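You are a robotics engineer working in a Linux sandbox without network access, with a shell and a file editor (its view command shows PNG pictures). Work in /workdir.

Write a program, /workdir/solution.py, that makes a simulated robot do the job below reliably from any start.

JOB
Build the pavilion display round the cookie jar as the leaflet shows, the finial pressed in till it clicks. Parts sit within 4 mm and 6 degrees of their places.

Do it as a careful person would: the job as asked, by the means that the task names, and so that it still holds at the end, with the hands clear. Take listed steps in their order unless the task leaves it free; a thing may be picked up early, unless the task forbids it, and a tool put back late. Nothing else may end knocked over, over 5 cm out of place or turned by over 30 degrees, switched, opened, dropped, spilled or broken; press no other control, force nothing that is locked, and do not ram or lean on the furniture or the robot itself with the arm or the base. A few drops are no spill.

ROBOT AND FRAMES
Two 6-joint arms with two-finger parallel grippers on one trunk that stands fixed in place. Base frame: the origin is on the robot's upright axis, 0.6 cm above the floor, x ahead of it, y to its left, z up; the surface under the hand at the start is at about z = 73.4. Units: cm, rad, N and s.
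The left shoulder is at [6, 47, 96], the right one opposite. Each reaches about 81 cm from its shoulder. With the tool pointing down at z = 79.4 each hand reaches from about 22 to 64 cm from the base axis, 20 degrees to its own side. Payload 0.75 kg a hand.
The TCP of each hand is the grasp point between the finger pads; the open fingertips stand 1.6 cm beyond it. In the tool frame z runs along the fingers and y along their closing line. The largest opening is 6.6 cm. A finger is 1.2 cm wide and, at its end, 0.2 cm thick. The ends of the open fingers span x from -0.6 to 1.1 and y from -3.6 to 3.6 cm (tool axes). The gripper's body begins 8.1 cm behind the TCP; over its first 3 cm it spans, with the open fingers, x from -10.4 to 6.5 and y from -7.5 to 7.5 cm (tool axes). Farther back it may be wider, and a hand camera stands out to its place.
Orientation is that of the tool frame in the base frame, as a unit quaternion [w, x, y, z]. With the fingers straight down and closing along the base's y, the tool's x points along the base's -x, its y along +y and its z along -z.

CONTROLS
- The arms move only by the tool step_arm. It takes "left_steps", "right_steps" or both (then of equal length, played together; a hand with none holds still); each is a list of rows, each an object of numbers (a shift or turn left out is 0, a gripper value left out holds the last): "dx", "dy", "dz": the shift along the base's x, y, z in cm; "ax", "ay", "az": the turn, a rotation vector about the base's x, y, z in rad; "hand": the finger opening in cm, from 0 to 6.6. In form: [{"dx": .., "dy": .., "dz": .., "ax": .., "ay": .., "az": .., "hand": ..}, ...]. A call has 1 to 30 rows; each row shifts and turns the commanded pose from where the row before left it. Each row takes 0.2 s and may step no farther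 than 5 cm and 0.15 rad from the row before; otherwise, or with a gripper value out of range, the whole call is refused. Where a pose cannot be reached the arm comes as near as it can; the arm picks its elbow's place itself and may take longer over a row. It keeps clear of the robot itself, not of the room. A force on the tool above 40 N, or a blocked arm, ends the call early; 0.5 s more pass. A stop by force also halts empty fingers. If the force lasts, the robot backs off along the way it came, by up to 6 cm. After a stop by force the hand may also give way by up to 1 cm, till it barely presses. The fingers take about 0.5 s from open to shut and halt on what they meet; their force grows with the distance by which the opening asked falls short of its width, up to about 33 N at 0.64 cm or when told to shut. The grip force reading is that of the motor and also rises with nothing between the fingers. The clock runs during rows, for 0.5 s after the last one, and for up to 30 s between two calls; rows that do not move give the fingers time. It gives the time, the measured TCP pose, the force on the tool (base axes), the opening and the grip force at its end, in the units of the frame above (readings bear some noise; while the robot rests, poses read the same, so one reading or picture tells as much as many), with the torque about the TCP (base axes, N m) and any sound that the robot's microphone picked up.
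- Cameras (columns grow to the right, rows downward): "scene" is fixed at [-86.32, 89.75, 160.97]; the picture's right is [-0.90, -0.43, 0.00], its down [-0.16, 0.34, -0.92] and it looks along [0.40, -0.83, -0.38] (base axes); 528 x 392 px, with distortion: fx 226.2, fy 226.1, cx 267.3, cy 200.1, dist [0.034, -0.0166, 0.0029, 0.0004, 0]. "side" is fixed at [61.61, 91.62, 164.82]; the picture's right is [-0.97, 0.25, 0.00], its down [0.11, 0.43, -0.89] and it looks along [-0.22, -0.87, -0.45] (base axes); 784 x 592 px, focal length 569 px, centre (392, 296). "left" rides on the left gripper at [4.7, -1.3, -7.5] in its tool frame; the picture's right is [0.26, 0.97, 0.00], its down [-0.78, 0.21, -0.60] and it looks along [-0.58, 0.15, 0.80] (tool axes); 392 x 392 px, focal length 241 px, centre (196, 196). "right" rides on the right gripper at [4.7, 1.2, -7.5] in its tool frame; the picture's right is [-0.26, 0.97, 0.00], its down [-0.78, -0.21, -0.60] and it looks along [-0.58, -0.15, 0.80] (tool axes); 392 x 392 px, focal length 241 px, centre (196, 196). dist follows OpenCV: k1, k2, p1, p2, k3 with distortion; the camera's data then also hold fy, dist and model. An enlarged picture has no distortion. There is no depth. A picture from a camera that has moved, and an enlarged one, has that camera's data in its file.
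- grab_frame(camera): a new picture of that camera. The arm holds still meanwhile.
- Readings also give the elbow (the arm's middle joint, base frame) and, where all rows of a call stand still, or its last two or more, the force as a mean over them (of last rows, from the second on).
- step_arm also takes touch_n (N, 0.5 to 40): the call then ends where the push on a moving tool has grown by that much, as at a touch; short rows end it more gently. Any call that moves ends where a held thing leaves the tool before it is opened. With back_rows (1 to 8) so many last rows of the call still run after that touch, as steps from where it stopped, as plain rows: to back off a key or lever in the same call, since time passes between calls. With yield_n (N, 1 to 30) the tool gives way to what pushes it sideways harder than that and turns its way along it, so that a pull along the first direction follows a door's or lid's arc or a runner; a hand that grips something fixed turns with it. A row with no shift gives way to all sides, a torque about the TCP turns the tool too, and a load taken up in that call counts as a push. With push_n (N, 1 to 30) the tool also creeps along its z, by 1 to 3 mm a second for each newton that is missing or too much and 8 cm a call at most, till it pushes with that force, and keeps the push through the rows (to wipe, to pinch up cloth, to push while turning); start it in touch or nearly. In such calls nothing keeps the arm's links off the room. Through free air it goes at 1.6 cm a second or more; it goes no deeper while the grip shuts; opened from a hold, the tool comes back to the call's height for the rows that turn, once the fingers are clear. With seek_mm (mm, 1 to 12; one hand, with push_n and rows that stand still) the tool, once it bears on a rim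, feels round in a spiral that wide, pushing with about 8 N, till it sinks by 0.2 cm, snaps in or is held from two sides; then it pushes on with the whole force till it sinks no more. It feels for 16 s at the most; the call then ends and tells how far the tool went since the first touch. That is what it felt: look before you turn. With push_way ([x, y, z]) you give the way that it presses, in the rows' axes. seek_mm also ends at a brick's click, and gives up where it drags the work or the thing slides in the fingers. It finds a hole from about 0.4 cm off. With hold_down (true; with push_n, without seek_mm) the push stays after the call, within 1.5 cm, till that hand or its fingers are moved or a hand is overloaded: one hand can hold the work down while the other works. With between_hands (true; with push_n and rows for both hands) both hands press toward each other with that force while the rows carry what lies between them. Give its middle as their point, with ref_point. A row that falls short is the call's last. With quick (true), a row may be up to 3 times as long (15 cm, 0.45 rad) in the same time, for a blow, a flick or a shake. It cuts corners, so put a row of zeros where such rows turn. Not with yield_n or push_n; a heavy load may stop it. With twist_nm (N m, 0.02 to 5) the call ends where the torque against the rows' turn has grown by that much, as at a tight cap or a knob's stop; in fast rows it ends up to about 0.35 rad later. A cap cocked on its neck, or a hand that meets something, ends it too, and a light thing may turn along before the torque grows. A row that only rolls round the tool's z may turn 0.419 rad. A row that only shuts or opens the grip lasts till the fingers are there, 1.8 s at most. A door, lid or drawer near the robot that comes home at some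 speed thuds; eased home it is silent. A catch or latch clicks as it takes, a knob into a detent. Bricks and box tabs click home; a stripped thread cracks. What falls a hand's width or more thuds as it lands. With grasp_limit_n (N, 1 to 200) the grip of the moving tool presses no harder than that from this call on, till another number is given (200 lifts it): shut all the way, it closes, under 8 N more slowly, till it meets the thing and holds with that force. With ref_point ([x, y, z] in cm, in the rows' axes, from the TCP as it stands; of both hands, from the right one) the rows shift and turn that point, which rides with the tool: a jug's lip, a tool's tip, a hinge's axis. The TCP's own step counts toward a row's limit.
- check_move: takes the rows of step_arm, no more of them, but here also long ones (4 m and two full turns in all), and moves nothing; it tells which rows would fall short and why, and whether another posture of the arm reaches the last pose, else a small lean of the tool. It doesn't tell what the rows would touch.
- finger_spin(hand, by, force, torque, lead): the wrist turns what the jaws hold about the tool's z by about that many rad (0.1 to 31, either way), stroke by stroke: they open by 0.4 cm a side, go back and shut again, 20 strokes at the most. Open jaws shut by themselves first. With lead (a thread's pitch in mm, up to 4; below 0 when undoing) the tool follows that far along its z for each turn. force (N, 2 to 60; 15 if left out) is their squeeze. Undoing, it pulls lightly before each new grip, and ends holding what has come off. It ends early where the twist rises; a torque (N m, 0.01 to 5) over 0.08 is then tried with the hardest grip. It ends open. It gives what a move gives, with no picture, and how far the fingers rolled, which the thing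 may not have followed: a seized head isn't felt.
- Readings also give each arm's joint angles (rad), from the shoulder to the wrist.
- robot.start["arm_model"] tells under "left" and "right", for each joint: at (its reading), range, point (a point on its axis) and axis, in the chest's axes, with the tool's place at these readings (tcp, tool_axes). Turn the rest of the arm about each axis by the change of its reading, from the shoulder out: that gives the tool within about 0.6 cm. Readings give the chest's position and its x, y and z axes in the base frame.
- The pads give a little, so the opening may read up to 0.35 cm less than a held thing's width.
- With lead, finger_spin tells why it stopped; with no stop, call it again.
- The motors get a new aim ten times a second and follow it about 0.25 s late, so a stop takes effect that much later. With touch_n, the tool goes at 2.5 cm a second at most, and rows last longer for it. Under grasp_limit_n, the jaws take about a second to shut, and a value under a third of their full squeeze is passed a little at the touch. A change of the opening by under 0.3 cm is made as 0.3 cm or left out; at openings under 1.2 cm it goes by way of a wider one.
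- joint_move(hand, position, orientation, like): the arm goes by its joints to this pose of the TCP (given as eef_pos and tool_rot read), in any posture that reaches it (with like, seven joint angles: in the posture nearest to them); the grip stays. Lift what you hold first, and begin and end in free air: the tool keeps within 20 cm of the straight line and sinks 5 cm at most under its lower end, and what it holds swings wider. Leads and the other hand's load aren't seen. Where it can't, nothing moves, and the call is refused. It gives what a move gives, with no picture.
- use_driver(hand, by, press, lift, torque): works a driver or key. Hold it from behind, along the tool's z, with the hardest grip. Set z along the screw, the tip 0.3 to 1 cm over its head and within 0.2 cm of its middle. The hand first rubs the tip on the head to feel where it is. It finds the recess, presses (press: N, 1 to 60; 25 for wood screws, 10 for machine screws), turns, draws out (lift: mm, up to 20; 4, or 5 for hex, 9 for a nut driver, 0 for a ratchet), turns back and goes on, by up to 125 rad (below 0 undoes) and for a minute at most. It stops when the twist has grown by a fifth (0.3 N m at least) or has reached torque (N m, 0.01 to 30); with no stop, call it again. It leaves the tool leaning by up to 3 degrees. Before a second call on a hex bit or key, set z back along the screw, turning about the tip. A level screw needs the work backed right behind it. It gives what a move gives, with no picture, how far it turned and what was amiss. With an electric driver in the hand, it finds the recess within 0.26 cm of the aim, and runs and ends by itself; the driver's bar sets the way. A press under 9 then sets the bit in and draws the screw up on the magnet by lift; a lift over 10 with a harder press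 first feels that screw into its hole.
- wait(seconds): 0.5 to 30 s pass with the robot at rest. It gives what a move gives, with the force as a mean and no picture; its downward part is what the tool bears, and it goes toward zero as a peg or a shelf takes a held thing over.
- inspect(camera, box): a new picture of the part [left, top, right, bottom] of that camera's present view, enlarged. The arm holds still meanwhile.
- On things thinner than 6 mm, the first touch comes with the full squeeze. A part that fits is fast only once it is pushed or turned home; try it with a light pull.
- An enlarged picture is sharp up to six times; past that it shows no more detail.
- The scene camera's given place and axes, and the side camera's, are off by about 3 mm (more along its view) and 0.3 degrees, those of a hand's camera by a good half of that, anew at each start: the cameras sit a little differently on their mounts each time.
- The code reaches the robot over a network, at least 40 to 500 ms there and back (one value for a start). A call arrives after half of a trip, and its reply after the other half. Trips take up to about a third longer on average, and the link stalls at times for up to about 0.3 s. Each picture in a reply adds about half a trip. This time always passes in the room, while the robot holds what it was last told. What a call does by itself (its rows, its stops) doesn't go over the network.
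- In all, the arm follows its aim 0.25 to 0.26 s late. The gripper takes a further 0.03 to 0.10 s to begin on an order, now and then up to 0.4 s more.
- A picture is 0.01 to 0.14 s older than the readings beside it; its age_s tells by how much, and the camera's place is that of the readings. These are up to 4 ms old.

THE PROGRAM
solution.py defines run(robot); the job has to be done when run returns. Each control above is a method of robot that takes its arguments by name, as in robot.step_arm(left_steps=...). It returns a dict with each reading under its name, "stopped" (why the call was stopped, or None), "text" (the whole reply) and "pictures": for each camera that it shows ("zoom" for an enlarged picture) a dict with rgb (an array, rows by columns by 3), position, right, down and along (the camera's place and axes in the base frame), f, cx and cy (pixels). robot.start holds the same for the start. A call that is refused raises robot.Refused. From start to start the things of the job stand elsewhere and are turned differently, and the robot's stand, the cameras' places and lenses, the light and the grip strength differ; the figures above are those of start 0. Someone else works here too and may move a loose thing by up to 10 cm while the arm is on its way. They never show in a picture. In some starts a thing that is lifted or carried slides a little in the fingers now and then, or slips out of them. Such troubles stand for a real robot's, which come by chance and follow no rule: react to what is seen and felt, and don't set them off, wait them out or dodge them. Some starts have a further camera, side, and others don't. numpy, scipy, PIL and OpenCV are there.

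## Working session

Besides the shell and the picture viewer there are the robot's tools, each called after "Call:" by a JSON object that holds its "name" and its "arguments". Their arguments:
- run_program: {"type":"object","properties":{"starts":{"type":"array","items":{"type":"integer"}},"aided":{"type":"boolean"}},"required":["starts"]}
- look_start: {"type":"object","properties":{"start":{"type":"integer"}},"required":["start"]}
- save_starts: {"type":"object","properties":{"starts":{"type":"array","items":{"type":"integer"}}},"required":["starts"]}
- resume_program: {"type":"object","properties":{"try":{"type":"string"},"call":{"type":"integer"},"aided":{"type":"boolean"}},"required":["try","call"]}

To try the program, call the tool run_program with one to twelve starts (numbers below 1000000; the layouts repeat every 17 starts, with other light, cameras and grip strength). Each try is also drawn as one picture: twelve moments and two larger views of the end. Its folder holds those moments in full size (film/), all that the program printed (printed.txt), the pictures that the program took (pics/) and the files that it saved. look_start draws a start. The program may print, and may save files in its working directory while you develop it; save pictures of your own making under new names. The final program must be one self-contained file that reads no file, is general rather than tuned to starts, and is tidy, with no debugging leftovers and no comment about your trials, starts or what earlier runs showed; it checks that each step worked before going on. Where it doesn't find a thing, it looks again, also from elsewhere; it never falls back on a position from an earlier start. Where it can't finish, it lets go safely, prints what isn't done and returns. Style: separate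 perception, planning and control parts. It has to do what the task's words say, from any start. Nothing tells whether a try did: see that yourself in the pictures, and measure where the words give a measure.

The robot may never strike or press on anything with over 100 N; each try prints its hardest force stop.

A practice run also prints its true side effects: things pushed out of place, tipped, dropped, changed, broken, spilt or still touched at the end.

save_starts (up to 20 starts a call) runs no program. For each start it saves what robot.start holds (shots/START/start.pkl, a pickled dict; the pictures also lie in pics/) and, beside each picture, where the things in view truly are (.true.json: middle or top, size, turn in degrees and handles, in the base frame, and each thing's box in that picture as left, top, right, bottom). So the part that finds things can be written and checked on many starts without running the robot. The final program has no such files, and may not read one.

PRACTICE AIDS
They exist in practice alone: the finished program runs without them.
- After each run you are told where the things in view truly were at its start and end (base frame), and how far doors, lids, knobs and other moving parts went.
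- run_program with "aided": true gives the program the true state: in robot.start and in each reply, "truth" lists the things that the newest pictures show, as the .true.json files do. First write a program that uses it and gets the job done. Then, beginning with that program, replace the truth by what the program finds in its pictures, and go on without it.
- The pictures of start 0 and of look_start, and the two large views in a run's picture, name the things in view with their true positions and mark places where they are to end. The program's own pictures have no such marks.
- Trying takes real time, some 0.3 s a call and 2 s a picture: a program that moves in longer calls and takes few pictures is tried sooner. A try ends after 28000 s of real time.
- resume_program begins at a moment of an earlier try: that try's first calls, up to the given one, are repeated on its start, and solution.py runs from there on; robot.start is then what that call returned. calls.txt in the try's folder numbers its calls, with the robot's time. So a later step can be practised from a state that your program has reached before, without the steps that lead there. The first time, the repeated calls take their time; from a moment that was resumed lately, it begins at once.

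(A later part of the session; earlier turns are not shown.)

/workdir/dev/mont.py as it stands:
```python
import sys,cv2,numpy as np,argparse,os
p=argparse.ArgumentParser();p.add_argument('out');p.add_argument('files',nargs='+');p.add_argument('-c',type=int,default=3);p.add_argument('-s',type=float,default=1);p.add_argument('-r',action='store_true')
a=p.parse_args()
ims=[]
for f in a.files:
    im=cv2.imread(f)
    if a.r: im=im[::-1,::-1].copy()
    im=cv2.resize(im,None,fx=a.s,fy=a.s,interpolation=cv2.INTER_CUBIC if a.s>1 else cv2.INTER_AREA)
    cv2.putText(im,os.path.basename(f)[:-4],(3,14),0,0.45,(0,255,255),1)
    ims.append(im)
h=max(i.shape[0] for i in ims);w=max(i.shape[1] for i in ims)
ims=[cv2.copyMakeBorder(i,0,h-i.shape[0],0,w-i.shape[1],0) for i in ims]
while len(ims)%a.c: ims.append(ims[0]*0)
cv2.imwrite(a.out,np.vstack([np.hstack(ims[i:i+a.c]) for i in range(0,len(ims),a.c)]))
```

```bash
cd /workdir/runs; for s in 13 4 10 1 2 7; do echo == $s; grep -E "SETBACK|PICK|SEARCH|DRAW|HALT|END|!!|REFUSED|Error|DONE" 016_start$s/out.txt | cut -c1-150; done
```

```text
== 13
[56] PICK jar right cost 0.0 lean 0.00>0.00 open 6.6 at [ 52.07 -35.83  77.4 ] to plinth [-0. -0.  2.] t=96 real=67 cpu=13
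[59] SETBACK the cookie jar is not where it was
[59] SEARCH jar [ 52.06 -35.83  77.43]
[72] PICK jar right cost 0.0 lean 0.00>0.00 open 6.6 at [ 42.77 -37.28  77.59] to plinth [-0. -0.  2.] t=122 real=83 cpu=16
[122]   DONE [-0.01  0.02 -0.   -0.   -0.    0.  ]
[122] PICK post3 right cost 0.1 lean 0.15>0.15 open 3.8 at [37.11  0.49 83.17] to plinth [-7.   5.   2.8] t=195 real=127 cpu=18
[185]   DONE [-0.01  0.02  0.    0.   -0.   -0.  ]
[185] PICK post2 right cost 0.4 lean 0.30>0.30 open 3.8 at [36.1   4.87 83.16] to plinth [-7.  -5.   2.8] t=281 real=186 cpu=20
[209] SETBACK the left arm has no clear way
[210] SETBACK the left arm has no clear way
[242]   DONE [-0.02  0.   -0.    0.   -0.   -0.  ]
[242] PICK post2 right cost 0.4 lean 0.30>0.30 open 3.8 at [36.14  4.85 83.16] to plinth [7.  5.  2.8] t=358 real=240 cpu=23
[307]   DONE [-0.02  0.01  0.01 -0.   -0.   -0.  ]
[307] PICK post1 right cost 1.0 lean 0.45>0.45 open 3.8 at [35.1   9.29 83.21] to plinth [ 7.  -5.   2.8] t=446 real=308 cpu=25
[373]   DONE [-0.03 -0.04  0.01 -0.   -0.   -0.  ]
[373] PICK long0 right cost 0.2 lean 0.00>0.00 open 3.8 at [ 49.59 -21.17  75.44] to plinth [ 0.   5.  13.6] t=541 real=381 cpu=27
[429]   DONE [-0.06  0.09 -0.   -0.    0.    0.  ]
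[429] PICK long1 right cost 5.1 lean 0.75>0.75 open 3.8 at [61.3  -3.98 75.45] to plinth [ 0.  -5.  13.6] t=619 real=456 cpu=29
[489]   DONE [-0.01  0.08  0.02  0.    0.   -0.03]
[489] PICK short1 left cost 3.1 lean 0.00>0.00 open 3.8 at [46.12 21.6  75.44] to table [23.   -2.29  0.8 ] t=724 real=557 cpu=32
[530] !! step_arm None ['heard: thud, thud, thud']
[533] SETBACK the short beam does not show where it was put
[533] SEARCH short1 [22.44 -2.54 75.43]
[599] PICK short0 left cost 4.5 lean 0.45>0.45 open 3.8 at [51.57  5.32 75.36] to table [23.    3.71  0.8 ] t=962 real=704 cpu=38
[657] !! step_arm None ["left hand out of reach, approached as far as the arm can: row 2 (row 2: the arm would meet the robot's body; short by 0.8 cm 
[657] SETBACK the left arm stopped short
[696] !! step_arm None ['left hand out of reach, approached as far as the arm can: row 8 (row 8: joint 5 at its end (1 is at the shoulder); short by 0
[696] SETBACK the left arm stopped short
[696] HALT
[696] END t=1131 real=814 cpu=39
== 4
[62] PICK jar right cost 0.0 lean 0.00>0.00 open 6.6 at [ 39.38 -23.37  76.52] to plinth [0. 0. 2.] t=71 real=61 cpu=15
[114]   DONE [-0.06 -0.06 -0.01 -0.   -0.   -0.  ]
[114] PICK post3 right cost 0.0 lean 0.00>0.00 open 3.8 at [29.97 -0.97 82.22] to plinth [-7.  -5.   2.8] t=125 real=99 cpu=17
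[176]   DONE [-0.03  0.01 -0.01 -0.   -0.   -0.  ]
[176] PICK post2 right cost 0.1 lean 0.15>0.15 open 3.8 at [31.18  3.38 82.19] to plinth [-7.   5.   2.8] t=193 real=147 cpu=19
[247]   DONE [-0.   -0.02  0.    0.   -0.    0.  ]
[247] PICK post1 right cost 0.5 lean 0.30>0.30 open 3.8 at [32.27  7.8  82.19] to plinth [ 7.  -5.   2.8] t=277 real=208 cpu=21
[269] SETBACK the left arm has no clear way
[270] SETBACK the left arm has no clear way
[271] SETBACK the left arm has no clear way
[272] SETBACK the left arm has no clear way
[272] PICK post1 right cost 0.5 lean 0.30>0.26 open 3.8 at [31.8   7.46 85.73] to plinth [7.  5.  2.8] t=302 real=229 cpu=24
[273] SETBACK the left arm has no clear way
[273] PICK post1 right cost 0.5 lean 0.30>0.26 open 3.8 at [31.68  7.49 85.73] to plinth [7.  5.  2.8] t=307 real=233 cpu=26
[274] SETBACK the left arm has no clear way
[274] HALT
[274] END t=310 real=234 cpu=27
== 10
[53] PICK jar right cost 0.3 lean 0.15>0.15 open 6.6 at [ 61.65 -28.97  76.74] to plinth [-0.  0.  2.] t=81 real=56 cpu=11
[105]   DONE [ 0.01 -0.06 -0.01  0.    0.   -0.  ]
[105] PICK post3 right cost 0.1 lean 0.15>0.15 open 3.8 at [34.31  0.55 82.41] to plinth [7.  5.  2.8] t=147 real=97 cpu=13
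[130] SETBACK the left arm has no clear way
[131] SETBACK the left arm has no clear way
[132] SETBACK the left arm has no clear way
[133] SETBACK the left arm has no clear way
[133] PICK post3 right cost 0.1 lean 0.16>0.14 open 3.8 at [34.22  0.52 85.93] to plinth [ 7.  -5.   2.8] t=181 real=121 cpu=17
[134] SETBACK the left arm has no clear way
[134] PICK post3 right cost 0.1 lean 0.16>0.14 open 3.8 at [34.28  0.55 85.99] to plinth [ 7.  -5.   2.8] t=187 real=126 cpu=20
[135] SETBACK the left arm has no clear way
[135] HALT
[135] END t=190 real=128 cpu=20
== 1
[59] PICK jar right cost 0.1 lean 0.15>0.15 open 6.6 at [ 30.49 -32.54  77.05] to plinth [ 0. -0.  2.] t=80 real=61 cpu=13
[108]   DONE [-0.03 -0.01 -0.01  0.   -0.   -0.  ]
[108] PICK post3 right cost 0.3 lean 0.30>0.30 open 3.8 at [30.12  8.46 82.73] to plinth [-7.  -5.   2.8] t=134 real=100 cpu=15
[175]   DONE [ 0.   -0.03  0.    0.   -0.    0.  ]
[175] PICK post2 right cost 1.1 lean 0.45>0.45 open 3.8 at [30.2  12.99 82.64] to plinth [-7.   5.   2.8] t=207 real=151 cpu=16
[239]   DONE [-0.01  0.01  0.01  0.   -0.   -0.  ]
[239] PICK post0 left cost 0.2 lean 0.15>0.15 open 3.8 at [30.34 22.02 82.66] to plinth [ 7.  -5.   2.8] t=279 real=203 cpu=18
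[304]   DONE [ 0.02 -0.03  0.   -0.    0.    0.  ]
[304] PICK post1 left cost 2.2 lean 0.45>0.45 open 3.8 at [30.35 17.52 82.68] to plinth [7.  5.  2.8] t=360 real=270 cpu=20
[383]   DONE [ 0.    0.   -0.01 -0.01 -0.    0.  ]
[383] DRAW long0 right [64.41 -8.55 74.81] [-3.76 -3.3   0.  ] lean 0.90
[403] SEARCH long0 [64.43 -8.54 74.82]
[413] DRAW long0 right [ 60.95 -11.35  74.83] [-6.08 -5.2   0.  ] lean 0.70
[433] SEARCH long0 [ 60.98 -11.36  74.83]
[455] PICK long0 right cost 4.2 lean 0.30>0.30 open 3.8 at [ 55.47 -15.64  74.81] to plinth [ 0.  -5.  13.6] t=598 real=488 cpu=30
[508]   DONE [-0.03 -0.08  0.03  0.    0.    0.  ]
[508] DRAW long1 left [67.62  9.8  74.78] [-4.65  1.85  0.  ] lean 0.90
[534] SEARCH long1 [67.63  9.79 74.77]
[538] DRAW long1 left [63.37 11.26 74.78] [-4.76  1.54  0.  ] lean 0.50
[552] SEARCH long1 [63.35 11.25 74.78]
[559] PICK long1 left cost 9.6 lean 0.45>0.45 open 3.8 at [59.1  12.45 74.78] to table [38.9  12.93  0.8 ] t=752 real=657 cpu=35
[601]   DONE [ 0.08 -0.01 -0.    0.    0.   -0.01]
[601] PICK long1 right cost 2.2 lean 0.60>0.60 open 3.8 at [38.97 12.92 74.79] to plinth [ 0.   5.  13.6] t=806 real=695 cpu=36
[659]   DONE [ 0.02  0.    0.01  0.   -0.    0.01]
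[659] PICK short1 left cost 3.5 lean 0.90>0.90 open 3.8 at [51.81 19.22 74.77] to plinth [-7.   0.  15.2] t=882 real=777 cpu=39
[726]   DONE [-0.08  0.03  0.01 -0.    0.    0.  ]
[726] DRAW short0 left [51.94  5.77 74.77] [-5.82  5.49  0.  ] lean 0.30
[740] SEARCH short0 [51.94  5.77 74.77]
[750] PICK short0 left cost 1.0 lean 0.45>0.45 open 3.8 at [46.14 10.76 74.77] to plinth [ 7.  -0.  15.2] t=1021 real=932 cpu=44
[802]   DONE [ 0.02  0.04  0.02 -0.    0.   -0.  ]
[802] PICK wide right cost 0.2 lean 0.00>0.00 open 5.8 at [ 52.55 -42.64  76.74] to plinth [-0. -0. 16.] t=1085 real=1006 cpu=46
[854] SETBACK the wide roof is not home
[854] PICK wide right cost 0.2 lean 0.00>0.00 open 5.8 at [ 36.63 -10.15  92.93] to plinth [ 0. -0. 16.] t=1156 real=1215 cpu=48
[906]   DONE [ 0.07  0.    0.05 -0.    0.    0.01]
[906] PICK steep right cost 0.2 lean 0.00>0.00 open 3.7 at [ 30.43 -47.67  78.49] to plinth [ 0.   0.  19.4] t=1208 real=1401 cpu=50
[957]   DONE [ 0.1  -0.02  0.05 -0.    0.01  0.02]
[957] PICK finial right cost 2.2 lean 0.60>0.97 open 3.8 at [ 52.81 -18.4   74.76] to plinth [-0.   0.  28.5] t=1270 real=1756 cpu=52
[1036] !! step_arm None ['heard: snap']
[1049] SETBACK the plinth is not where it was
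[1056] SETBACK the plinth is not where it was
[1059] !! step_arm stopped in row 23 (right hand): the held thing left the tool; the commanded pose is now the measured one ['stopped in row 23 (right
[1059] SETBACK the right arm stopped short
[1063] SETBACK the finial has slipped
[1063] END t=1414 real=2562 cpu=57
== 2
[54] PICK steep right cost 0.1 lean 0.00>0.00 open 3.7 at [ 47.24 -19.75  79.1 ] to table [ 37.02 -38.27  -0.  ] t=78 real=62 cpu=15
[94]   DONE [ 0.06  0.05  0.   -0.   -0.   -0.  ]
[94] PICK long0 left cost 1.5 lean 0.60>0.60 open 3.8 at [48.99 -3.98 75.35] to table [55.02  6.73  0.8 ] t=125 real=94 cpu=18
[134]   DONE [ 0.02 -0.23  0.    0.    0.   -0.  ]
[134] DRAW plinth right [ 64.   -12.68  75.78] [-12.  -2.   0.] lean 0.50
[155] SEARCH plinth [ 63.98 -12.7   75.79]
[165] DRAW plinth right [ 53.85 -14.82  75.91] [-2. -2.  0.] lean 0.30
[183] SEARCH plinth [ 53.84 -14.84  75.91]
[189] PICK jar right cost 0.1 lean 0.15>0.15 open 6.6 at [ 46.05 -34.62  77.34] to plinth [-0.  0.  2.] t=273 real=183 cpu=24
[240]   DONE [ 0.01 -0.07 -0.   -0.   -0.   -0.  ]
[240] PICK post3 right cost 0.7 lean 0.45>0.45 open 3.8 at [32.59  9.95 83.02] to plinth [ 7.  -5.   2.8] t=330 real=225 cpu=25
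[314]   DONE [ 0.01 -0.02  0.   -0.    0.    0.  ]
[314] PICK post2 right cost 1.2 lean 0.60>0.60 open 3.8 at [32.14 14.41 83.  ] to plinth [-7.  -5.   2.8] t=415 real=289 cpu=28
[391]   DONE [ 0.01 -0.02 -0.    0.    0.    0.  ]
[391] PICK post1 left cost 2.6 lean 0.75>0.74 open 3.8 at [31.67 18.89 82.96] to plinth [7.  5.  2.8] t=500 real=360 cpu=29
[514]   DONE [ 0.   -0.02 -0.02 -0.   -0.    0.  ]
[514] PICK post0 left cost 5.7 lean 0.00>0.00 open 3.8 at [31.22 23.37 83.01] to holder [4.5 0.  2.4] t=635 real=511 cpu=33
[582]   DONE [ 0.01  0.03  0.   -0.    0.   -0.  ]
[582] PICK post0 right cost 0.7 lean 0.45>0.45 open 3.8 at [32.61 10.02 83.  ] to plinth [-7.   5.   2.8] t=702 real=567 cpu=34
[653]   DONE [ 0.01 -0.03 -0.   -0.    0.    0.  ]
[653] PICK long1 left cost 8.9 lean 0.15>0.15 open 3.8 at [44.55 17.18 75.22] to table [37.02 -2.27  0.8 ] t=783 real=648 cpu=37
[694]   DONE [-0.05 -0.06  0.   -0.    0.    0.  ]
[694] PICK long1 right cost 5.0 lean 0.90>0.90 open 3.8 at [36.97 -2.33 75.21] to plinth [ 0.  -5.  13.6] t=830 real=684 cpu=39
[757]   DONE [ 0.03 -0.01  0.01  0.   -0.   -0.  ]
[757] PICK long0 left cost 4.9 lean 0.45>0.45 open 3.8 at [55.17  6.58 75.2 ] to table [37.02 -2.27  0.8 ] t=913 real=766 cpu=41
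[799]   DONE [-0.09 -0.33  0.   -0.    0.   -0.  ]
[799] PICK long0 right cost 0.2 lean 0.00>0.01 open 3.8 at [36.93 -2.6  75.21] to plinth [-0.   5.  13.6] t=961 real=797 cpu=42
[858]   DONE [-0.   -0.02 -0.    0.   -0.    0.  ]
[858] PICK short0 right cost 1.5 lean 0.30>0.29 open 3.8 at [ 34.53 -12.2   75.21] to plinth [ 7.   0.  15.2] t=1034 real=871 cpu=44
[912]   DONE [ 0.04 -0.01  0.01 -0.    0.    0.  ]
[912] DRAW short1 left [67.5  12.68 75.19] [-5.47  5.84  0.  ] lean 0.80
[937] SEARCH short1 [67.49 12.69 75.19]
[941] PICK short1 left cost 5.2 lean 0.60>0.60 open 3.8 at [61.82 18.36 75.2 ] to table [34.02 -8.27  0.8 ] t=1140 real=989 cpu=48
[986]   DONE [-0.05  0.04  0.    0.   -0.   -0.  ]
[986] PICK short1 right cost 0.1 lean 0.15>0.15 open 3.8 at [33.97 -8.23 75.21] to plinth [-7.  -0.  15.2] t=1202 real=1024 cpu=49
[1044]   DONE [ 0.05  0.01 -0.01 -0.    0.    0.01]
[1044] PICK wide right cost 1.2 lean 0.45>0.45 open 5.8 at [ 47.21 -52.62  77.15] to plinth [-0.  0. 16.] t=1270 real=1106 cpu=51
[1096]   DONE [0.   0.01 0.03 0.   0.   0.  ]
[1096] PICK steep right cost 5.4 lean 0.00>0.00 open 3.7 at [ 37.23 -38.12  78.94] to table [ 37.02 -65.27  -0.  ] t=1336 real=1227 cpu=54
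[1137]   DONE [ 0.11 -0.05  0.01 -0.   -0.   -0.01]
[1137] PICK steep right cost 2.4 lean 0.75>0.75 open 3.7 at [ 37.13 -65.32  78.99] to plinth [ 0.   0.  19.4] t=1383 real=1264 cpu=55
[1186]   DONE [-0.04  0.06  0.02 -0.   -0.   -0.  ]
[1186] PICK finial right cost 3.6 lean 0.15>1.42 open 3.8 at [ 34.47 -27.52  75.23] to plinth [ 0.  -0.  28.5] t=1437 real=1473 cpu=57
[1232] !! step_arm None ['heard: snap']
[1418] SETBACK the finial would not go in
[1632] SETBACK the finial would not go in
[1643] !! step_arm None ['heard: pop']
[1659]   DONE [-0.15  0.15  0.01 -0.   -0.   -0.04]
[1659] END t=1932 real=7589 cpu=74
== 7
[65] PICK jar right cost 0.6 lean 0.15>0.15 open 6.6 at [ 37.56 -45.84  76.96] to plinth [-0.  0.  2.] t=74 real=63 cpu=15
[118]   DONE [-0.02  0.03 -0.   -0.   -0.   -0.  ]
[118] PICK post0 left cost 1.6 lean 0.60>0.60 open 3.8 at [27.4  28.87 82.82] to plinth [7.  5.  2.8] t=134 real=108 cpu=17
[185]   DONE [-0.02 -0.    0.    0.   -0.   -0.  ]
[185] PICK post3 right cost 1.9 lean 0.60>0.60 open 3.8 at [32.25 16.28 82.84] to plinth [ 7.  -5.   2.8] t=212 real=165 cpu=20
[254]   DONE [ 0.01 -0.01 -0.01 -0.    0.   -0.  ]
[254] PICK post1 left cost 0.2 lean 0.15>0.15 open 3.8 at [28.96 24.75 82.84] to plinth [-7.   5.   2.8] t=293 real=223 cpu=21
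[324]   DONE [ 0.02  0.   -0.    0.   -0.   -0.  ]
[324] PICK post2 left cost 1.7 lean 0.45>0.45 open 3.8 at [30.64 20.56 82.88] to plinth [-7.  -5.   2.8] t=382 real=301 cpu=24
[383] SETBACK the post is not home
[383] PICK post2 right cost 0.0 lean 0.00>0.00 open 3.8 at [39.28 -9.84 82.92] to plinth [-7.  -5.   2.8] t=448 real=363 cpu=25
[445]   DONE [-0. -0. -0. -0. -0. -0.]
[445] PICK long0 left cost 1.5 lean 0.45>0.45 open 3.8 at [45.72 22.19 75.12] to plinth [ 0.   5.  13.6] t=520 real=424 cpu=26
[498]   DONE [-0.01  0.02  0.01 -0.   -0.    0.  ]
[498] PICK long1 left cost 3.3 lean 0.00>0.00 open 3.8 at [39.03 25.89 75.12] to table [26.84  0.2   0.8 ] t=583 real=494 cpu=29
[532]   DONE [ 0.03  0.17 -0.    0.    0.   -0.  ]
[532] PICK long1 right cost 0.2 lean 0.15>0.15 open 3.8 at [26.87  0.37 75.11] to plinth [ 0.  -5.  13.6] t=624 real=525 cpu=30
[592]   DONE [-0.06  0.02  0.01  0.   -0.    0.  ]
[592] PICK short1 left cost 5.3 lean 0.90>0.90 open 3.8 at [65.26 25.41 75.08] to plinth [ 7.   0.  15.2] t=695 real=609 cpu=32
[654]   DONE [ 0.03  0.   -0.01  0.    0.    0.01]
[654] DRAW short0 left [62.7   9.39 75.07] [-7.05  3.78  0.  ] lean 0.70
[667] SEARCH short0 [62.7   9.39 75.06]
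[675] PICK short0 left cost 4.8 lean 0.45>0.45 open 3.8 at [56.17 12.88 75.08] to plinth [-7.   0.  15.2] t=816 real=749 cpu=37
[724]   DONE [-0.04 -0.02  0.02  0.   -0.   -0.  ]
[724] PICK wide right cost 1.1 lean 0.45>0.45 open 5.8 at [ 54.6  -47.27  77.  ] to plinth [-0. -0. 16.] t=874 real=847 cpu=39
[781]   DONE [ 0.04  0.06  0.05 -0.01 -0.    0.  ]
[781] PICK steep right cost 1.5 lean 0.60>0.60 open 3.7 at [ 44.05 -26.41  78.81] to plinth [ 0.  -0.  19.4] t=942 real=1032 cpu=41
[841] SETBACK the steep roof is not home
[841] PICK steep right cost 1.5 lean 0.61>0.60 open 3.7 at [46.13 -3.96 98.17] to plinth [-0.   0.  19.4] t=1013 real=1397 cpu=42
[899] SETBACK the steep roof is not home
[899] PICK steep right cost 1.6 lean 0.61>0.60 open 3.7 at [46.09 -4.03 98.17] to plinth [-0.  -0.  19.4] t=1072 real=1860 cpu=44
[954] SETBACK the steep roof is not home
[954] PICK steep right cost 1.6 lean 0.61>0.60 open 3.7 at [45.95 -3.95 98.21] to plinth [ 0.   0.  19.4] t=1123 real=2282 cpu=46
[1012] SETBACK the steep roof is not home
[1012] PICK steep right cost 1.6 lean 0.61>0.60 open 3.7 at [46.01 -3.79 98.18] to plinth [ 0.   0.  19.4] t=1177 real=2644 cpu=48
[1064]   DONE [ 0.06  0.18  0.08  0.   -0.01  0.02]
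[1064] PICK finial left cost 2.0 lean 0.60>0.97 open 3.8 at [41.57 32.58 75.07] to plinth [-0.  -0.  28.5] t=1226 real=2988 cpu=51
[1078] SETBACK the fingers met something on the way to the finial
[1078] HALT
[1078] END t=1243 real=2997 cpu=51
```

```bash
cd /workdir/runs; awk -F'[][]' '$2>=802' 016_start1/out.txt | cut -c1-330
```

```text
[802]   see #802r short0=97/0.22(0.3,-0.3,0.2) #801l short0=93/0.29(0.3,-0.1,0.1) #802r short0=99 #801l short0=95
[802]   DONE [ 0.02  0.04  0.02 -0.    0.   -0.  ]
[802] PICK wide right cost 0.2 lean 0.00>0.00 open 5.8 at [ 52.55 -42.64  76.74] to plinth [-0. -0. 16.] t=1085 real=1006 cpu=46
[805]   see #805r leafle=100/0.59(0.4,-0.4,0.1) wide=97/0.29(0.4,-0.0,0.1)
[807]     glide True 2 [ 0.   -0.02  0.04] [1.6 0.  3.5]
[808]   see #808r leafle=100 wide=98
[813]     glide True 5 [-0.09  0.04 -0.03] [-11.4  -1.1   1.6]
[818]     glide True 4 [0.08 0.06 0.19] [ 6.9  0.4 -7.9]
[818]   held 3.55
[818] SET wide right cost 0.2 lean 0.01>0.00 open 5.8 at [ 52.58 -42.53  78.43] to plinth [-0. -0. 16.] t=1106 real=1017 cpu=46
[819]   see #819r wide=92/0.11(0.4,-0.1,0.2)
[826]   see #826l plinth=92/0.23(0.3,1.0,0.1) leafle=95/0.21 wide=90/0.26(0.1,0.0,0.4) steep?53 jar=94 post1=97 post3=100 long0=95 short0=88
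[828]   see #828l plinth=92 jar=81 post1=96 post3=100 long0=98 long1=88 short0=91 short1=99 wide=91/0.05(0.1,0.0,0.4) #827r wide=96/0.04(0.1,0.0,0.4)
[828]   misfit [-0.13 -0.38  3.45] [-0.22 -0.38  3.3 ] [-0.13 -0.26  3.3 ] [-0.22 -0.26  3.15] inhand [ 0.01  0.03 -0.07  0.01 -0.01  0.01]
[830]     settle True 2 [-0.05  0.01 -0.11]
[833]     glide True 3 [-0.04 -0.09 -0.24] [ 1.1  0.9 -0.2]
[835]   see #835l plinth=94 jar=86 post1=93 post3=100 long0=97 short0=98 wide=86/0.14(0.2,-0.1,0.3) #834r wide=96/0.10(0.2,-0.1,0.2)
[835]   misfit [-0.09 -0.07  1.03] [-0.1  -0.07  1.01] [-0.09 -0.06  0.9 ] [-0.1  -0.06  0.88] inhand [ 0.    0.02 -0.06  0.   -0.01  0.01]
[837]     glide True 2 [-0.1  -0.05 -0.12] [2.2 4.5 5.8]
[839]   see #839l plinth=89 jar=73 post1=96 post3=100 long0=100 wide=87/0.11(0.2,-0.0,0.3) #838r wide=96/0.07(0.2,-0.0,0.3)
[839]   misfit [-0.18 -0.03  0.26] [-0.15 -0.03  0.26] [-0.18 -0.07  0.26] [-0.15 -0.07  0.27] inhand [ 0.01  0.02 -0.08  0.   -0.02  0.01]
[843]     glide False 4 [-0.18  0.08  0.55] [ 4.3  5.5 11.8]
[843]   letgo [-0.18  0.14  0.24] [-0.17  0.14  0.33] [-0.18  0.13  0.26] [-0.17  0.13  0.35]
[852]     glide True 7 [0.01 0.08 0.25] [-8.2 -9.5 -4.4]
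[854]   see #854l wide=87/0.16(0.1,-0.1,0.3) #853r wide=98
[854] SETBACK the wide roof is not home
[854] PICK wide right cost 0.2 lean 0.00>0.00 open 5.8 at [ 36.63 -10.15  92.93] to plinth [ 0. -0. 16.] t=1156 real=1215 cpu=48
[857]   see #857r plinth=97 leafle=100 wide=97
[861]     glide True 4 [-0.03  0.06  0.05] [-0.3 -0.9  2.8]
[862]   see #862r plinth=98 leafle=100 wide=98
[866]     glide True 4 [-0.04  0.11 -0.11] [0.9 2.5 3.8]
[872]     glide True 5 [0.04 0.04 0.14] [ 5.5  7.2 -5. ]
[872]   held 3.55
[872] SET wide right cost 0.2 lean 0.01>0.00 open 5.8 at [36.67 -9.99 94.56] to plinth [ 0. -0. 16.] t=1177 real=1258 cpu=48
[873]   see #873r wide=94/0.03(0.2,-0.1,0.2)
[877]   see #877l plinth=90/0.22(0.4,0.9,0.1) leafle=91 wide=90/0.17(0.1,0.0,0.4) steep?50 jar=79 post1=100 post3=100 long0=91 short0=81
[879]   see #879l plinth=91 jar=81 post1=96 post3=100 long0=98 long1=83 short0=86 wide=91/0.05(0.1,-0.0,0.4) #878r wide=94/0.04(0.1,-0.0,0.4)
[879]   misfit [-0.21 -0.31  3.09] [-0.34 -0.31  2.93] [-0.2  -0.12  2.97] [-0.34 -0.12  2.81] inhand [-0.02  0.03 -0.09  0.01 -0.    0.01]
[882]     settle True 3 [-0.09  0.01 -0.19]
[884]     glide True 2 [-0.17 -0.08 -0.35] [0.9 1.8 1.6]
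[886]   see #886l plinth=93 jar=77 post1=93 post3=100 long0=100 short0=100 wide=86/0.26(0.3,-0.1,0.3) #885r wide=93/0.17(0.3,-0.1,0.3)
[886]   misfit [-0.05 -0.23  0.87] [-0.1  -0.23  0.88] [-0.05 -0.16  0.75] [-0.1  -0.16  0.75] inhand [-0.06  0.01 -0.07  0.    0.    0.01]
[888]     settle True 2 [ 0.07 -0.02  0.06]
[890]     glide True 2 [-0.18  0.01 -0.  ] [ 8.9 10.6 -0.6]
[892]   see #892l plinth=76 jar=77 post1=96 post3=100 long0=97 short0?7 wide=86/0.06(0.2,-0.1,0.3) #891r wide=93/0.03(0.2,-0.1,0.3)
[892]   misfit [-0.18 -0.03  0.34] [-0.25 -0.03  0.32] [-0.18  0.06  0.26] [-0.25  0.06  0.24] inhand [-0.04  0.03 -0.08  0.01  0.    0.01]
[895]     glide False 3 [-0.05  0.1   0.42] [-1.9 -0.8  8.3]
[895]   letgo [-0.    0.13  0.09] [-0.02  0.13  0.17] [-0.    0.15  0.17] [-0.02  0.15  0.25]
[904]     glide True 7 [ 0.03  0.   -0.05] [ 0.1  1.  -5. ]
[906]   see #906l wide=88/0.30(0.3,-0.1,0.3) #905r wide=98 #906l wide=85 #905r wide=99
[906]   DONE [ 0.07  0.    0.05 -0.    0.    0.01]
[906] PICK steep right cost 0.2 lean 0.00>0.00 open 3.7 at [ 30.43 -47.67  78.49] to plinth [ 0.   0.  19.4] t=1208 real=1401 cpu=50
[909]   see #909r leafle=100/0.45 steep=100/0.21(0.3,0.0,0.1)
[912]     glide True 3 [-0.06 -0.   -0.13] [-0.2 -0.6  5. ]
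[913]   see #913r steep=99
[917]     glide True 4 [-0.12 -0.01 -0.02] [1.  0.4 5.2]
[921]     glide True 3 [ 0.05 -0.02 -0.08] [ 0.3  0.6 -8.7]
[921]   held 1.44
[921] SET steep right cost 0.2 lean 0.01>0.00 open 3.7 at [ 30.44 -47.77  79.94] to plinth [ 0.   0.  19.4] t=1229 real=1414 cpu=50
[922]   see #922r steep=100/0.09(0.3,-0.0,0.1)
[926]   see #926l plinth=93/0.24(0.4,1.0,0.1) leafle=100/0.19 wide=91 steep=93/0.27(0.3,-0.1,-0.1)
[928]   see #928l plinth=95 wide=95 steep=89/0.12(0.2,-0.1,-0.1) #927r plinth=100 wide=100 steep=100/0.07(0.2,-0.1,-0.1)
[928]   misfit [ 0.13 -0.3   4.3 ] [ 0.13 -0.3   4.29] [ 0.13 -0.3   4.17] [ 0.12 -0.3   4.16] inhand [-0.1   0.    0.08 -0.    0.01 -0.  ]
[930]     glide True 2 [-0.04 -0.07 -0.01] [12.  14.2  4.6]
[932]   see #932l plinth=96 wide=96 steep=97/0.10(0.1,-0.1,-0.0) #931r plinth=100 wide=100 steep=100/0.10(0.2,-0.1,-0.0)
[932]   misfit [-0.14 -0.06  2.61] [-0.14 -0.06  2.62] [-0.14 -0.06  2.6 ] [-0.14 -0.06  2.6 ] inhand [-0.1   0.    0.08 -0.    0.   -0.  ]
[933]     settle True 1 [-0.06  0.01 -0.1 ]
[934]     glide True 1 [-0.06  0.1  -0.15] [-1.6 -1.6  2. ]
[936]   see #936l plinth=98 wide=98 steep=91/0.11(0.1,-0.1,-0.1) #935r plinth=100 wide=100 steep=100/0.08(0.1,-0.1,-0.1)
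[936]   misfit [-0.04  0.06  1.36] [-0.04  0.06  1.33] [-0.04  0.05  1.36] [-0.04  0.05  1.34] inhand [-0.14  0.01  0.15 -0.    0.    0.  ]
[946]     glide False 10 [-0.03  0.03  0.2 ] [ 7.   8.8 15.7]
[946]   letgo [ 0.02  0.09 -0.08] [ 0.01  0.09 -0.05] [ 0.02  0.1  -0.05] [ 0.01  0.1  -0.03]
[955]     glide True 7 [-0.1  -0.06  0.04] [-10.5 -12.3  -8.6]
[957]   see #957l steep=100/0.20(0.1,-0.1,-0.0) steep=100
[957]   DONE [ 0.1  -0.02  0.05 -0.    0.01  0.02]
[957] PICK finial right cost 2.2 lean 0.60>0.97 open 3.8 at [ 52.81 -18.4   74.76] to plinth [-0.   0.  28.5] t=1270 real=1756 cpu=52
[960]   see #960r plinth?64w finial=100
[962]     settle True 2 [ 0.02  0.08 -0.  ]
[965]     glide True 3 [-0.05  0.   -0.13] [-5.5 -2.6  3.3]
[966]   see #966r plinth=70 finial=100
[977]     glide True 11 [-0.1   0.09  0.12] [-2.6 -8.4 12.5]
[983]     glide True 5 [0.06 0.15 0.15] [ 6.6  1.4 -5.6]
[983]   held 1.44
[983] SET finial right cost 2.2 lean 0.60>0.97 open 3.8 at [ 52.93 -18.25  76.41] to plinth [-0.   0.  28.5] t=1303 real=1773 cpu=53
[984]   see #984r finial=97/0.28(0.3,-0.1,0.2)
[990]   see #990l plinth=94/0.28(0.3,1.1,0.1) wide=95 steep=92 holder=96 post0=100 finial=93/0.23(0.2,-0.3,-0.1)
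[992]   see #992l plinth=99 steep=100 finial=93/0.07(0.1,-0.3,-0.2) #991r plinth=100/0.59(0.4,1.1,0.1) wide=100 steep=99 finial=91/0.17(0.3,-0.1,-0.1)
[992]   misfit [-0.02  0.18  2.7 ] inhand [-0.14 -0.04 -0.22 -0.01 -0.01  0.  ]
[994]     glide True 2 [ 0.02 -0.09 -0.19] [ 4.  10.9  0.9]
[996]   see #996l plinth=96 steep=97 finial=94/0.20(0.2,-0.2,-0.1) #995r plinth=100 wide=100 steep=100 finial=85/0.16(0.3,-0.0,-0.1)
[996]   misfit [ 0.01 -0.07  1.39] inhand [-0.12 -0.03 -0.26 -0.02 -0.01  0.  ]
[1002]     glide False 6 [0.07 0.06 0.41] [1.2 2.6 8.4]
[1004]   see #1004l plinth=93/0.24(0.4,1.4,0.1) steep=96 finial=86/0.18(0.3,-0.1,-0.1) #1003r plinth=95 wide=96 steep=96 finial=78/0.10(0.3,-0.0,-0.1)
[1004]   misfit [ 0.03 -0.27  0.94] inhand [-0.11 -0.04 -0.25 -0.   -0.01 -0.01]
[1007]     glide True 3 [ 0.   -0.   -0.06] [ 1.4  3.5 -4. ]
[1009]   see #1009l plinth=97 steep=99 finial=95/0.20(0.2,-0.1,-0.2) #1008r plinth=99 wide=100 steep=100 finial=90/0.18(0.3,0.0,-0.1)
[1009]   misfit [ 0.07 -0.08  2.15] inhand [-0.15 -0.01 -0.27 -0.   -0.   -0.02]
[1010]     glide True 1 [-0.06 -0.06 -0.22] [0.1 0.3 1.8]
[1012]   see #1012l plinth=95 steep=99 finial=92/0.21(0.2,-0.1,-0.1) #1011r plinth=100 wide=99 steep=99 finial=83/0.17(0.3,0.0,-0.0)
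[1012]   misfit [-0.06 -0.02  1.42] inhand [-0.14 -0.02 -0.28 -0.   -0.   -0.01]
[1015]     glide True 3 [-0.01  0.05 -0.15] [0.7 0.6 3.4]
[1017]   see #1017l plinth=92 steep=96 finial=92/0.13(0.3,-0.1,-0.1) #1016r plinth=95 wide=97 steep=97 finial=88/0.10(0.3,-0.0,-0.1)
[1017]   misfit [-0.02  0.    0.45] inhand [-0.15 -0.02 -0.26  0.    0.   -0.02]
[1036] !! step_arm None ['heard: snap']
[1039]     glide True 22 [-0.06 -0.09  0.21] [-3.2 -9.2  2. ]
[1047]     glide True 8 [-0.04  0.01  0.08] [-2.6 -5.5 -4. ]
[1049]   see #1049l plinth?35w steep!16 finial=70w/0.36(0.2,-0.1,-0.2) #1048r plinth?25w wide?34 steep?11 finial=79/0.31(0.3,-0.1,-0.1)
[1049] SETBACK the plinth is not where it was
[1049] SET finial right cost 2.2 lean 0.98>0.97 open 3.8 at [ 36.67 -10.07 106.37] to plinth [-0.   0.  28.5] t=1382 real=2516 cpu=56
[1050]   see #1050r finial=79/0.07(0.3,-0.1,-0.1)
[1054]   see #1054l holder=99 finial=70w/0.07(0.4,-0.1,-0.2)
[1056]   see #1056l plinth?26w wide?33 steep!13 post1?24 long1?6 short0?3 finial=71w/0.10(0.3,-0.2,-0.2) #1055r plinth?41w wide?30 steep?8 finial=80/0.03(0.3,-0.2,-0.2)
[1056] SETBACK the plinth is not where it was
[1056] SET finial right cost 2.2 lean 0.94>0.60 open 3.8 at [ 36.72  -9.99 106.73] to table [ 52.46 -17.26   0.76] t=1392 real=2527 cpu=57
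[1057]   see #1057r finial=80/0.00(0.3,-0.2,-0.2)
[1059] !! step_arm stopped in row 23 (right hand): the held thing left the tool; the commanded pose is now the measured one ['stopped in row 23 (right hand): the held thing left the tool; the commanded pose is now the measured one']
[1059] SETBACK the right arm stopped short
[1061] SET finial right cost 2.2 lean 0.59>0.60 open 3.8 at [ 52.6  -18.77  84.46] to table [ 52.46 -17.26   0.76] t=1408 real=2559 cpu=57
[1062]   see #1062r finial?1
[1063] SETBACK the finial has slipped
[1063] END t=1414 real=2562 cpu=57
```

```bash
cd /workdir/runs; r(){ echo "== $1"; awk -F'[][]' -v a=$2 -v b=$3 '$2>=a && $2<=b' 016_start$1/out.txt | cut -c1-260; }; r 7 345 387; r 2 415 514;  r 7 1064 1080; python ../dev/mont.py ../pics/m.png 016_start1/f0886.jpg 016_start1/f0932.jpg 016_start1/f1004.jpg 016_start1/f1003.jpg 016_start7/f0383.jpg $(ls 016_start7/f107*.jpg | tail -1) -c 3 -s 0.9
```

```text
== 7
[349]     glide True 6 [0.08 0.   0.18] [-0.1  2.6 -5.5]
[349]   held 1.56
[349] SET post2 left cost 1.7 lean 0.45>0.45 open 3.8 at [30.78 20.4  86.15] to plinth [-7.  -5.   2.8] t=409 real=319 cpu=24
[350]   see #350l post2=89/0.12(-0.0,-0.4,-0.0)
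[353]   see #353l plinth=98/0.19(-0.1,-1.6,-0.1) jar=100 post3=100 post2=91/0.01(-0.2,-0.4,-0.2)
[353]   misfit [0.05 0.31 3.48] inhand [ 0.15 -0.02 -0.05 -0.01 -0.    0.01]
[356]     glide True 3 [-0.17 -0.02 -0.63] [-0.4  1.8  2.1]
[357]   see #357l plinth=96 jar=97 post3=100 post2=88/0.01(-0.2,-0.4,-0.2)
[357]   misfit [-0.2   0.09  1.51] inhand [ 0.13 -0.02 -0.05 -0.01  0.    0.01]
[358]     settle True 1 [-0.08 -0.01  0.09]
[360]     glide True 2 [-0.04  0.    0.01] [  7.1 -11.6  -3.1]
[361]   see #361l plinth=97 jar=99 post3=100 post2=89/0.05(-0.2,-0.4,-0.1)
[361]   misfit [-0.02 -0.01  1.24] inhand [ 0.15 -0.02 -0.06 -0.01 -0.01  0.  ]
[368]     glide False 7 [ 0.1  -0.22  0.3 ] [-2.6  3.8  5.3]
[368]   letgo [ 0.2  -0.29  0.05]
[382]     glide True 12 [-0.07  0.22 -0.07] [ 3.8 -6.9 -2. ]
[383]   see #383l post2=98
[383] SETBACK the post is not home
[383] PICK post2 right cost 0.0 lean 0.00>0.00 open 3.8 at [39.28 -9.84 82.92] to plinth [-7.  -5.   2.8] t=448 real=363 cpu=25
== 2
[417]     glide True 6 [-0.12 -0.03  0.  ] [-0.5 -0.1 -6.2]
[417]   held 1.48
[417] SET post1 left cost 2.6 lean 0.74>0.74 open 3.8 at [31.56 18.86 86.07] to plinth [7.  5.  2.8] t=535 real=381 cpu=30
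[418]   see #418l post1=99/0.10(-0.5,0.6,-0.1)
[424]   see #424r plinth=99/0.39(-1.4,0.6,-0.1) holder=84/0.19(-0.4,0.6,-0.0) jar=96 post0=97 post1=86/0.06(-0.2,0.7,0.0) post2=99 post3=100 long0=79 long1=99 short0=90 short1=100
[426]   see #426r plinth=98 jar=94 post3=96 post1=92/0.02(-0.3,0.7,-0.0) #425l plinth=95 jar=90 post3=99 post1=94/0.06(-0.3,0.7,-0.0)
[426]   misfit [-0.53  0.18  3.99] inhand [ 0.09 -0.04 -0.01 -0.01  0.01  0.01]
[427]     settle True 1 [-0.16  0.2  -0.03]
[429]     glide True 2 [-0.08  0.22  0.02] [-4.1  4.6  3.2]
[431]   see #431r plinth=98 jar=97 post3=99 post1=96/0.17(-0.2,0.7,0.0) #430l plinth=97 jar=93 post3=100 post1=93/0.11(-0.2,0.8,-0.1)
[431]   misfit [-0.19  0.27  2.26] inhand [ 0.08 -0.02 -0.   -0.01  0.01  0.01]
[436]     settle True 5 [ 0.01  0.06 -0.11]
[443]     glide False 7 [-0.   -0.27  0.34] [  9.  -15.2   8.9]
[445]   see #445r plinth=97 jar=97 post3=100 post1=98/0.26(-0.2,0.5,0.1) #444l plinth=97 jar=95 post3=100 post1=92w/0.50(-0.3,0.8,-0.1)
[445]   misfit [-0.01  0.32  1.58] inhand [ 0.06 -0.1  -0.11 -0.04  0.07  0.05]
[449]     glide True 4 [ 0.02 -0.05  0.47] [-1.6  3.  -6.5]
[451]   see #451r plinth=98 jar=96 post3=100 post1=93/0.33(-0.2,0.7,-0.0) #450l plinth=97 jar=89 post3=99 post1=96/0.03(-0.2,0.8,-0.0)
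[451]   misfit [ 0.14 -0.1   3.3 ] inhand [ 0.01 -0.07 -0.05 -0.03  0.05  0.05]
[452]     glide True 1 [-0.24  0.07 -0.15] [ 12.6 -18.9  -2.3]
[454]   see #454r plinth=97 jar=99 post3=100 post1=95/0.06(-0.3,0.7,-0.0) #453l plinth=98 jar=93 post3=100 post1=97/0.04(-0.3,0.7,-0.1)
[454]   misfit [-0.26  0.34  2.08] inhand [ 0.01 -0.07 -0.04 -0.03  0.05  0.05]
[457]     settle True 3 [-0.02  0.05 -0.12]
[467]     glide False 10 [ 0.1  -0.14  0.3 ] [ 5.8 -9.4  7.3]
[469]   see #469r plinth=97 jar=98 post3=99 post1=98/0.29(-0.2,0.5,0.0) #468l plinth=97 jar=88 post3=100 post1=92/0.18(-0.2,0.7,-0.0)
[469]   misfit [-0.07  0.21  1.59] inhand [-0.1  -0.07 -0.05 -0.02  0.11  0.06]
[474]     glide True 5 [0.08 0.04 0.02] [-1.3  1.2 -7.2]
[476]   see #476r plinth=97 jar=97 post3=99 post1=92/0.20(-0.2,0.7,-0.1) #475l plinth=98 jar=93 post3=100 post1=96/0.04(-0.3,0.8,-0.1)
[476]   misfit [0.04 0.09 2.75] inhand [-0.07 -0.07 -0.06 -0.02  0.09  0.05]
[477]     glide True 1 [-0.2   0.2  -0.46] [ 12.6 -17.4  -4.5]
[479]   see #479r plinth=97 jar=97 post3=99 post1=96/0.09(-0.3,0.7,-0.0) #478l plinth=97 jar=95 post3=100 post1=95/0.04(-0.3,0.7,-0.1)
[479]   misfit [-0.22  0.33  1.77] inhand [-0.07 -0.06 -0.07 -0.02  0.09  0.05]
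[480]     settle True 1 [-0.03 -0.   -0.12]
[484]     glide True 4 [-0.01  0.24 -0.54] [-8.3 15.1  1.3]
[486]   see #486r plinth=96 jar=97 post3=99 post1=96/0.26(-0.3,0.7,-0.0) #485l plinth=97 jar=92 post3=100 post1=95/0.08(-0.3,0.8,-0.1)
[486]   misfit [-0.01  0.01  0.68] inhand [-0.03 -0.05 -0.08 -0.    0.06  0.06]
[497]     glide False 11 [-0.06 -0.1   0.29] [ 3.3 -4.   3. ]
[497]   letgo [-0.02 -0.12  0.04]
[512]     glide True 13 [0.03 0.03 0.03] [  7.9 -11.7  -3.7]
[514]   see #514r post1=92 #513l post1=91/0.19(-0.2,0.7,-0.1) #514r post1=99 #513l post1=92
[514]   DONE [ 0.   -0.02 -0.02 -0.   -0.    0.  ]
[514] PICK post0 left cost 5.7 lean 0.00>0.00 open 3.8 at [31.22 23.37 83.01] to holder [4.5 0.  2.4] t=635 real=511 cpu=33
== 7
[1064]   see #1064l steep=90/0.33(-0.2,0.1,-0.3) #1063r steep=99/0.30(-0.2,-0.1,-0.3) #1064l steep=96/0.15(-0.2,-0.1,-0.3) #1063r steep=100
[1064]   DONE [ 0.06  0.18  0.08  0.   -0.01  0.02]
[1064] PICK finial left cost 2.0 lean 0.60>0.97 open 3.8 at [41.57 32.58 75.07] to plinth [-0.  -0.  28.5] t=1226 real=2988 cpu=51
[1067]   see #1067l finial=100/0.44(0.1,-0.2,-0.1)
[1071]     glide True 4 [-0.03  0.03  0.02] [ 9.4 -0.4 -3. ]
[1072]   see #1072l finial=95
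[1078]     glide False 6 [0.04 0.08 0.05] [-2.4  1.4  8.2]
[1078] SETBACK the fingers met something on the way to the finial
[1078] HALT
[1078] END t=1243 real=2997 cpu=51
```

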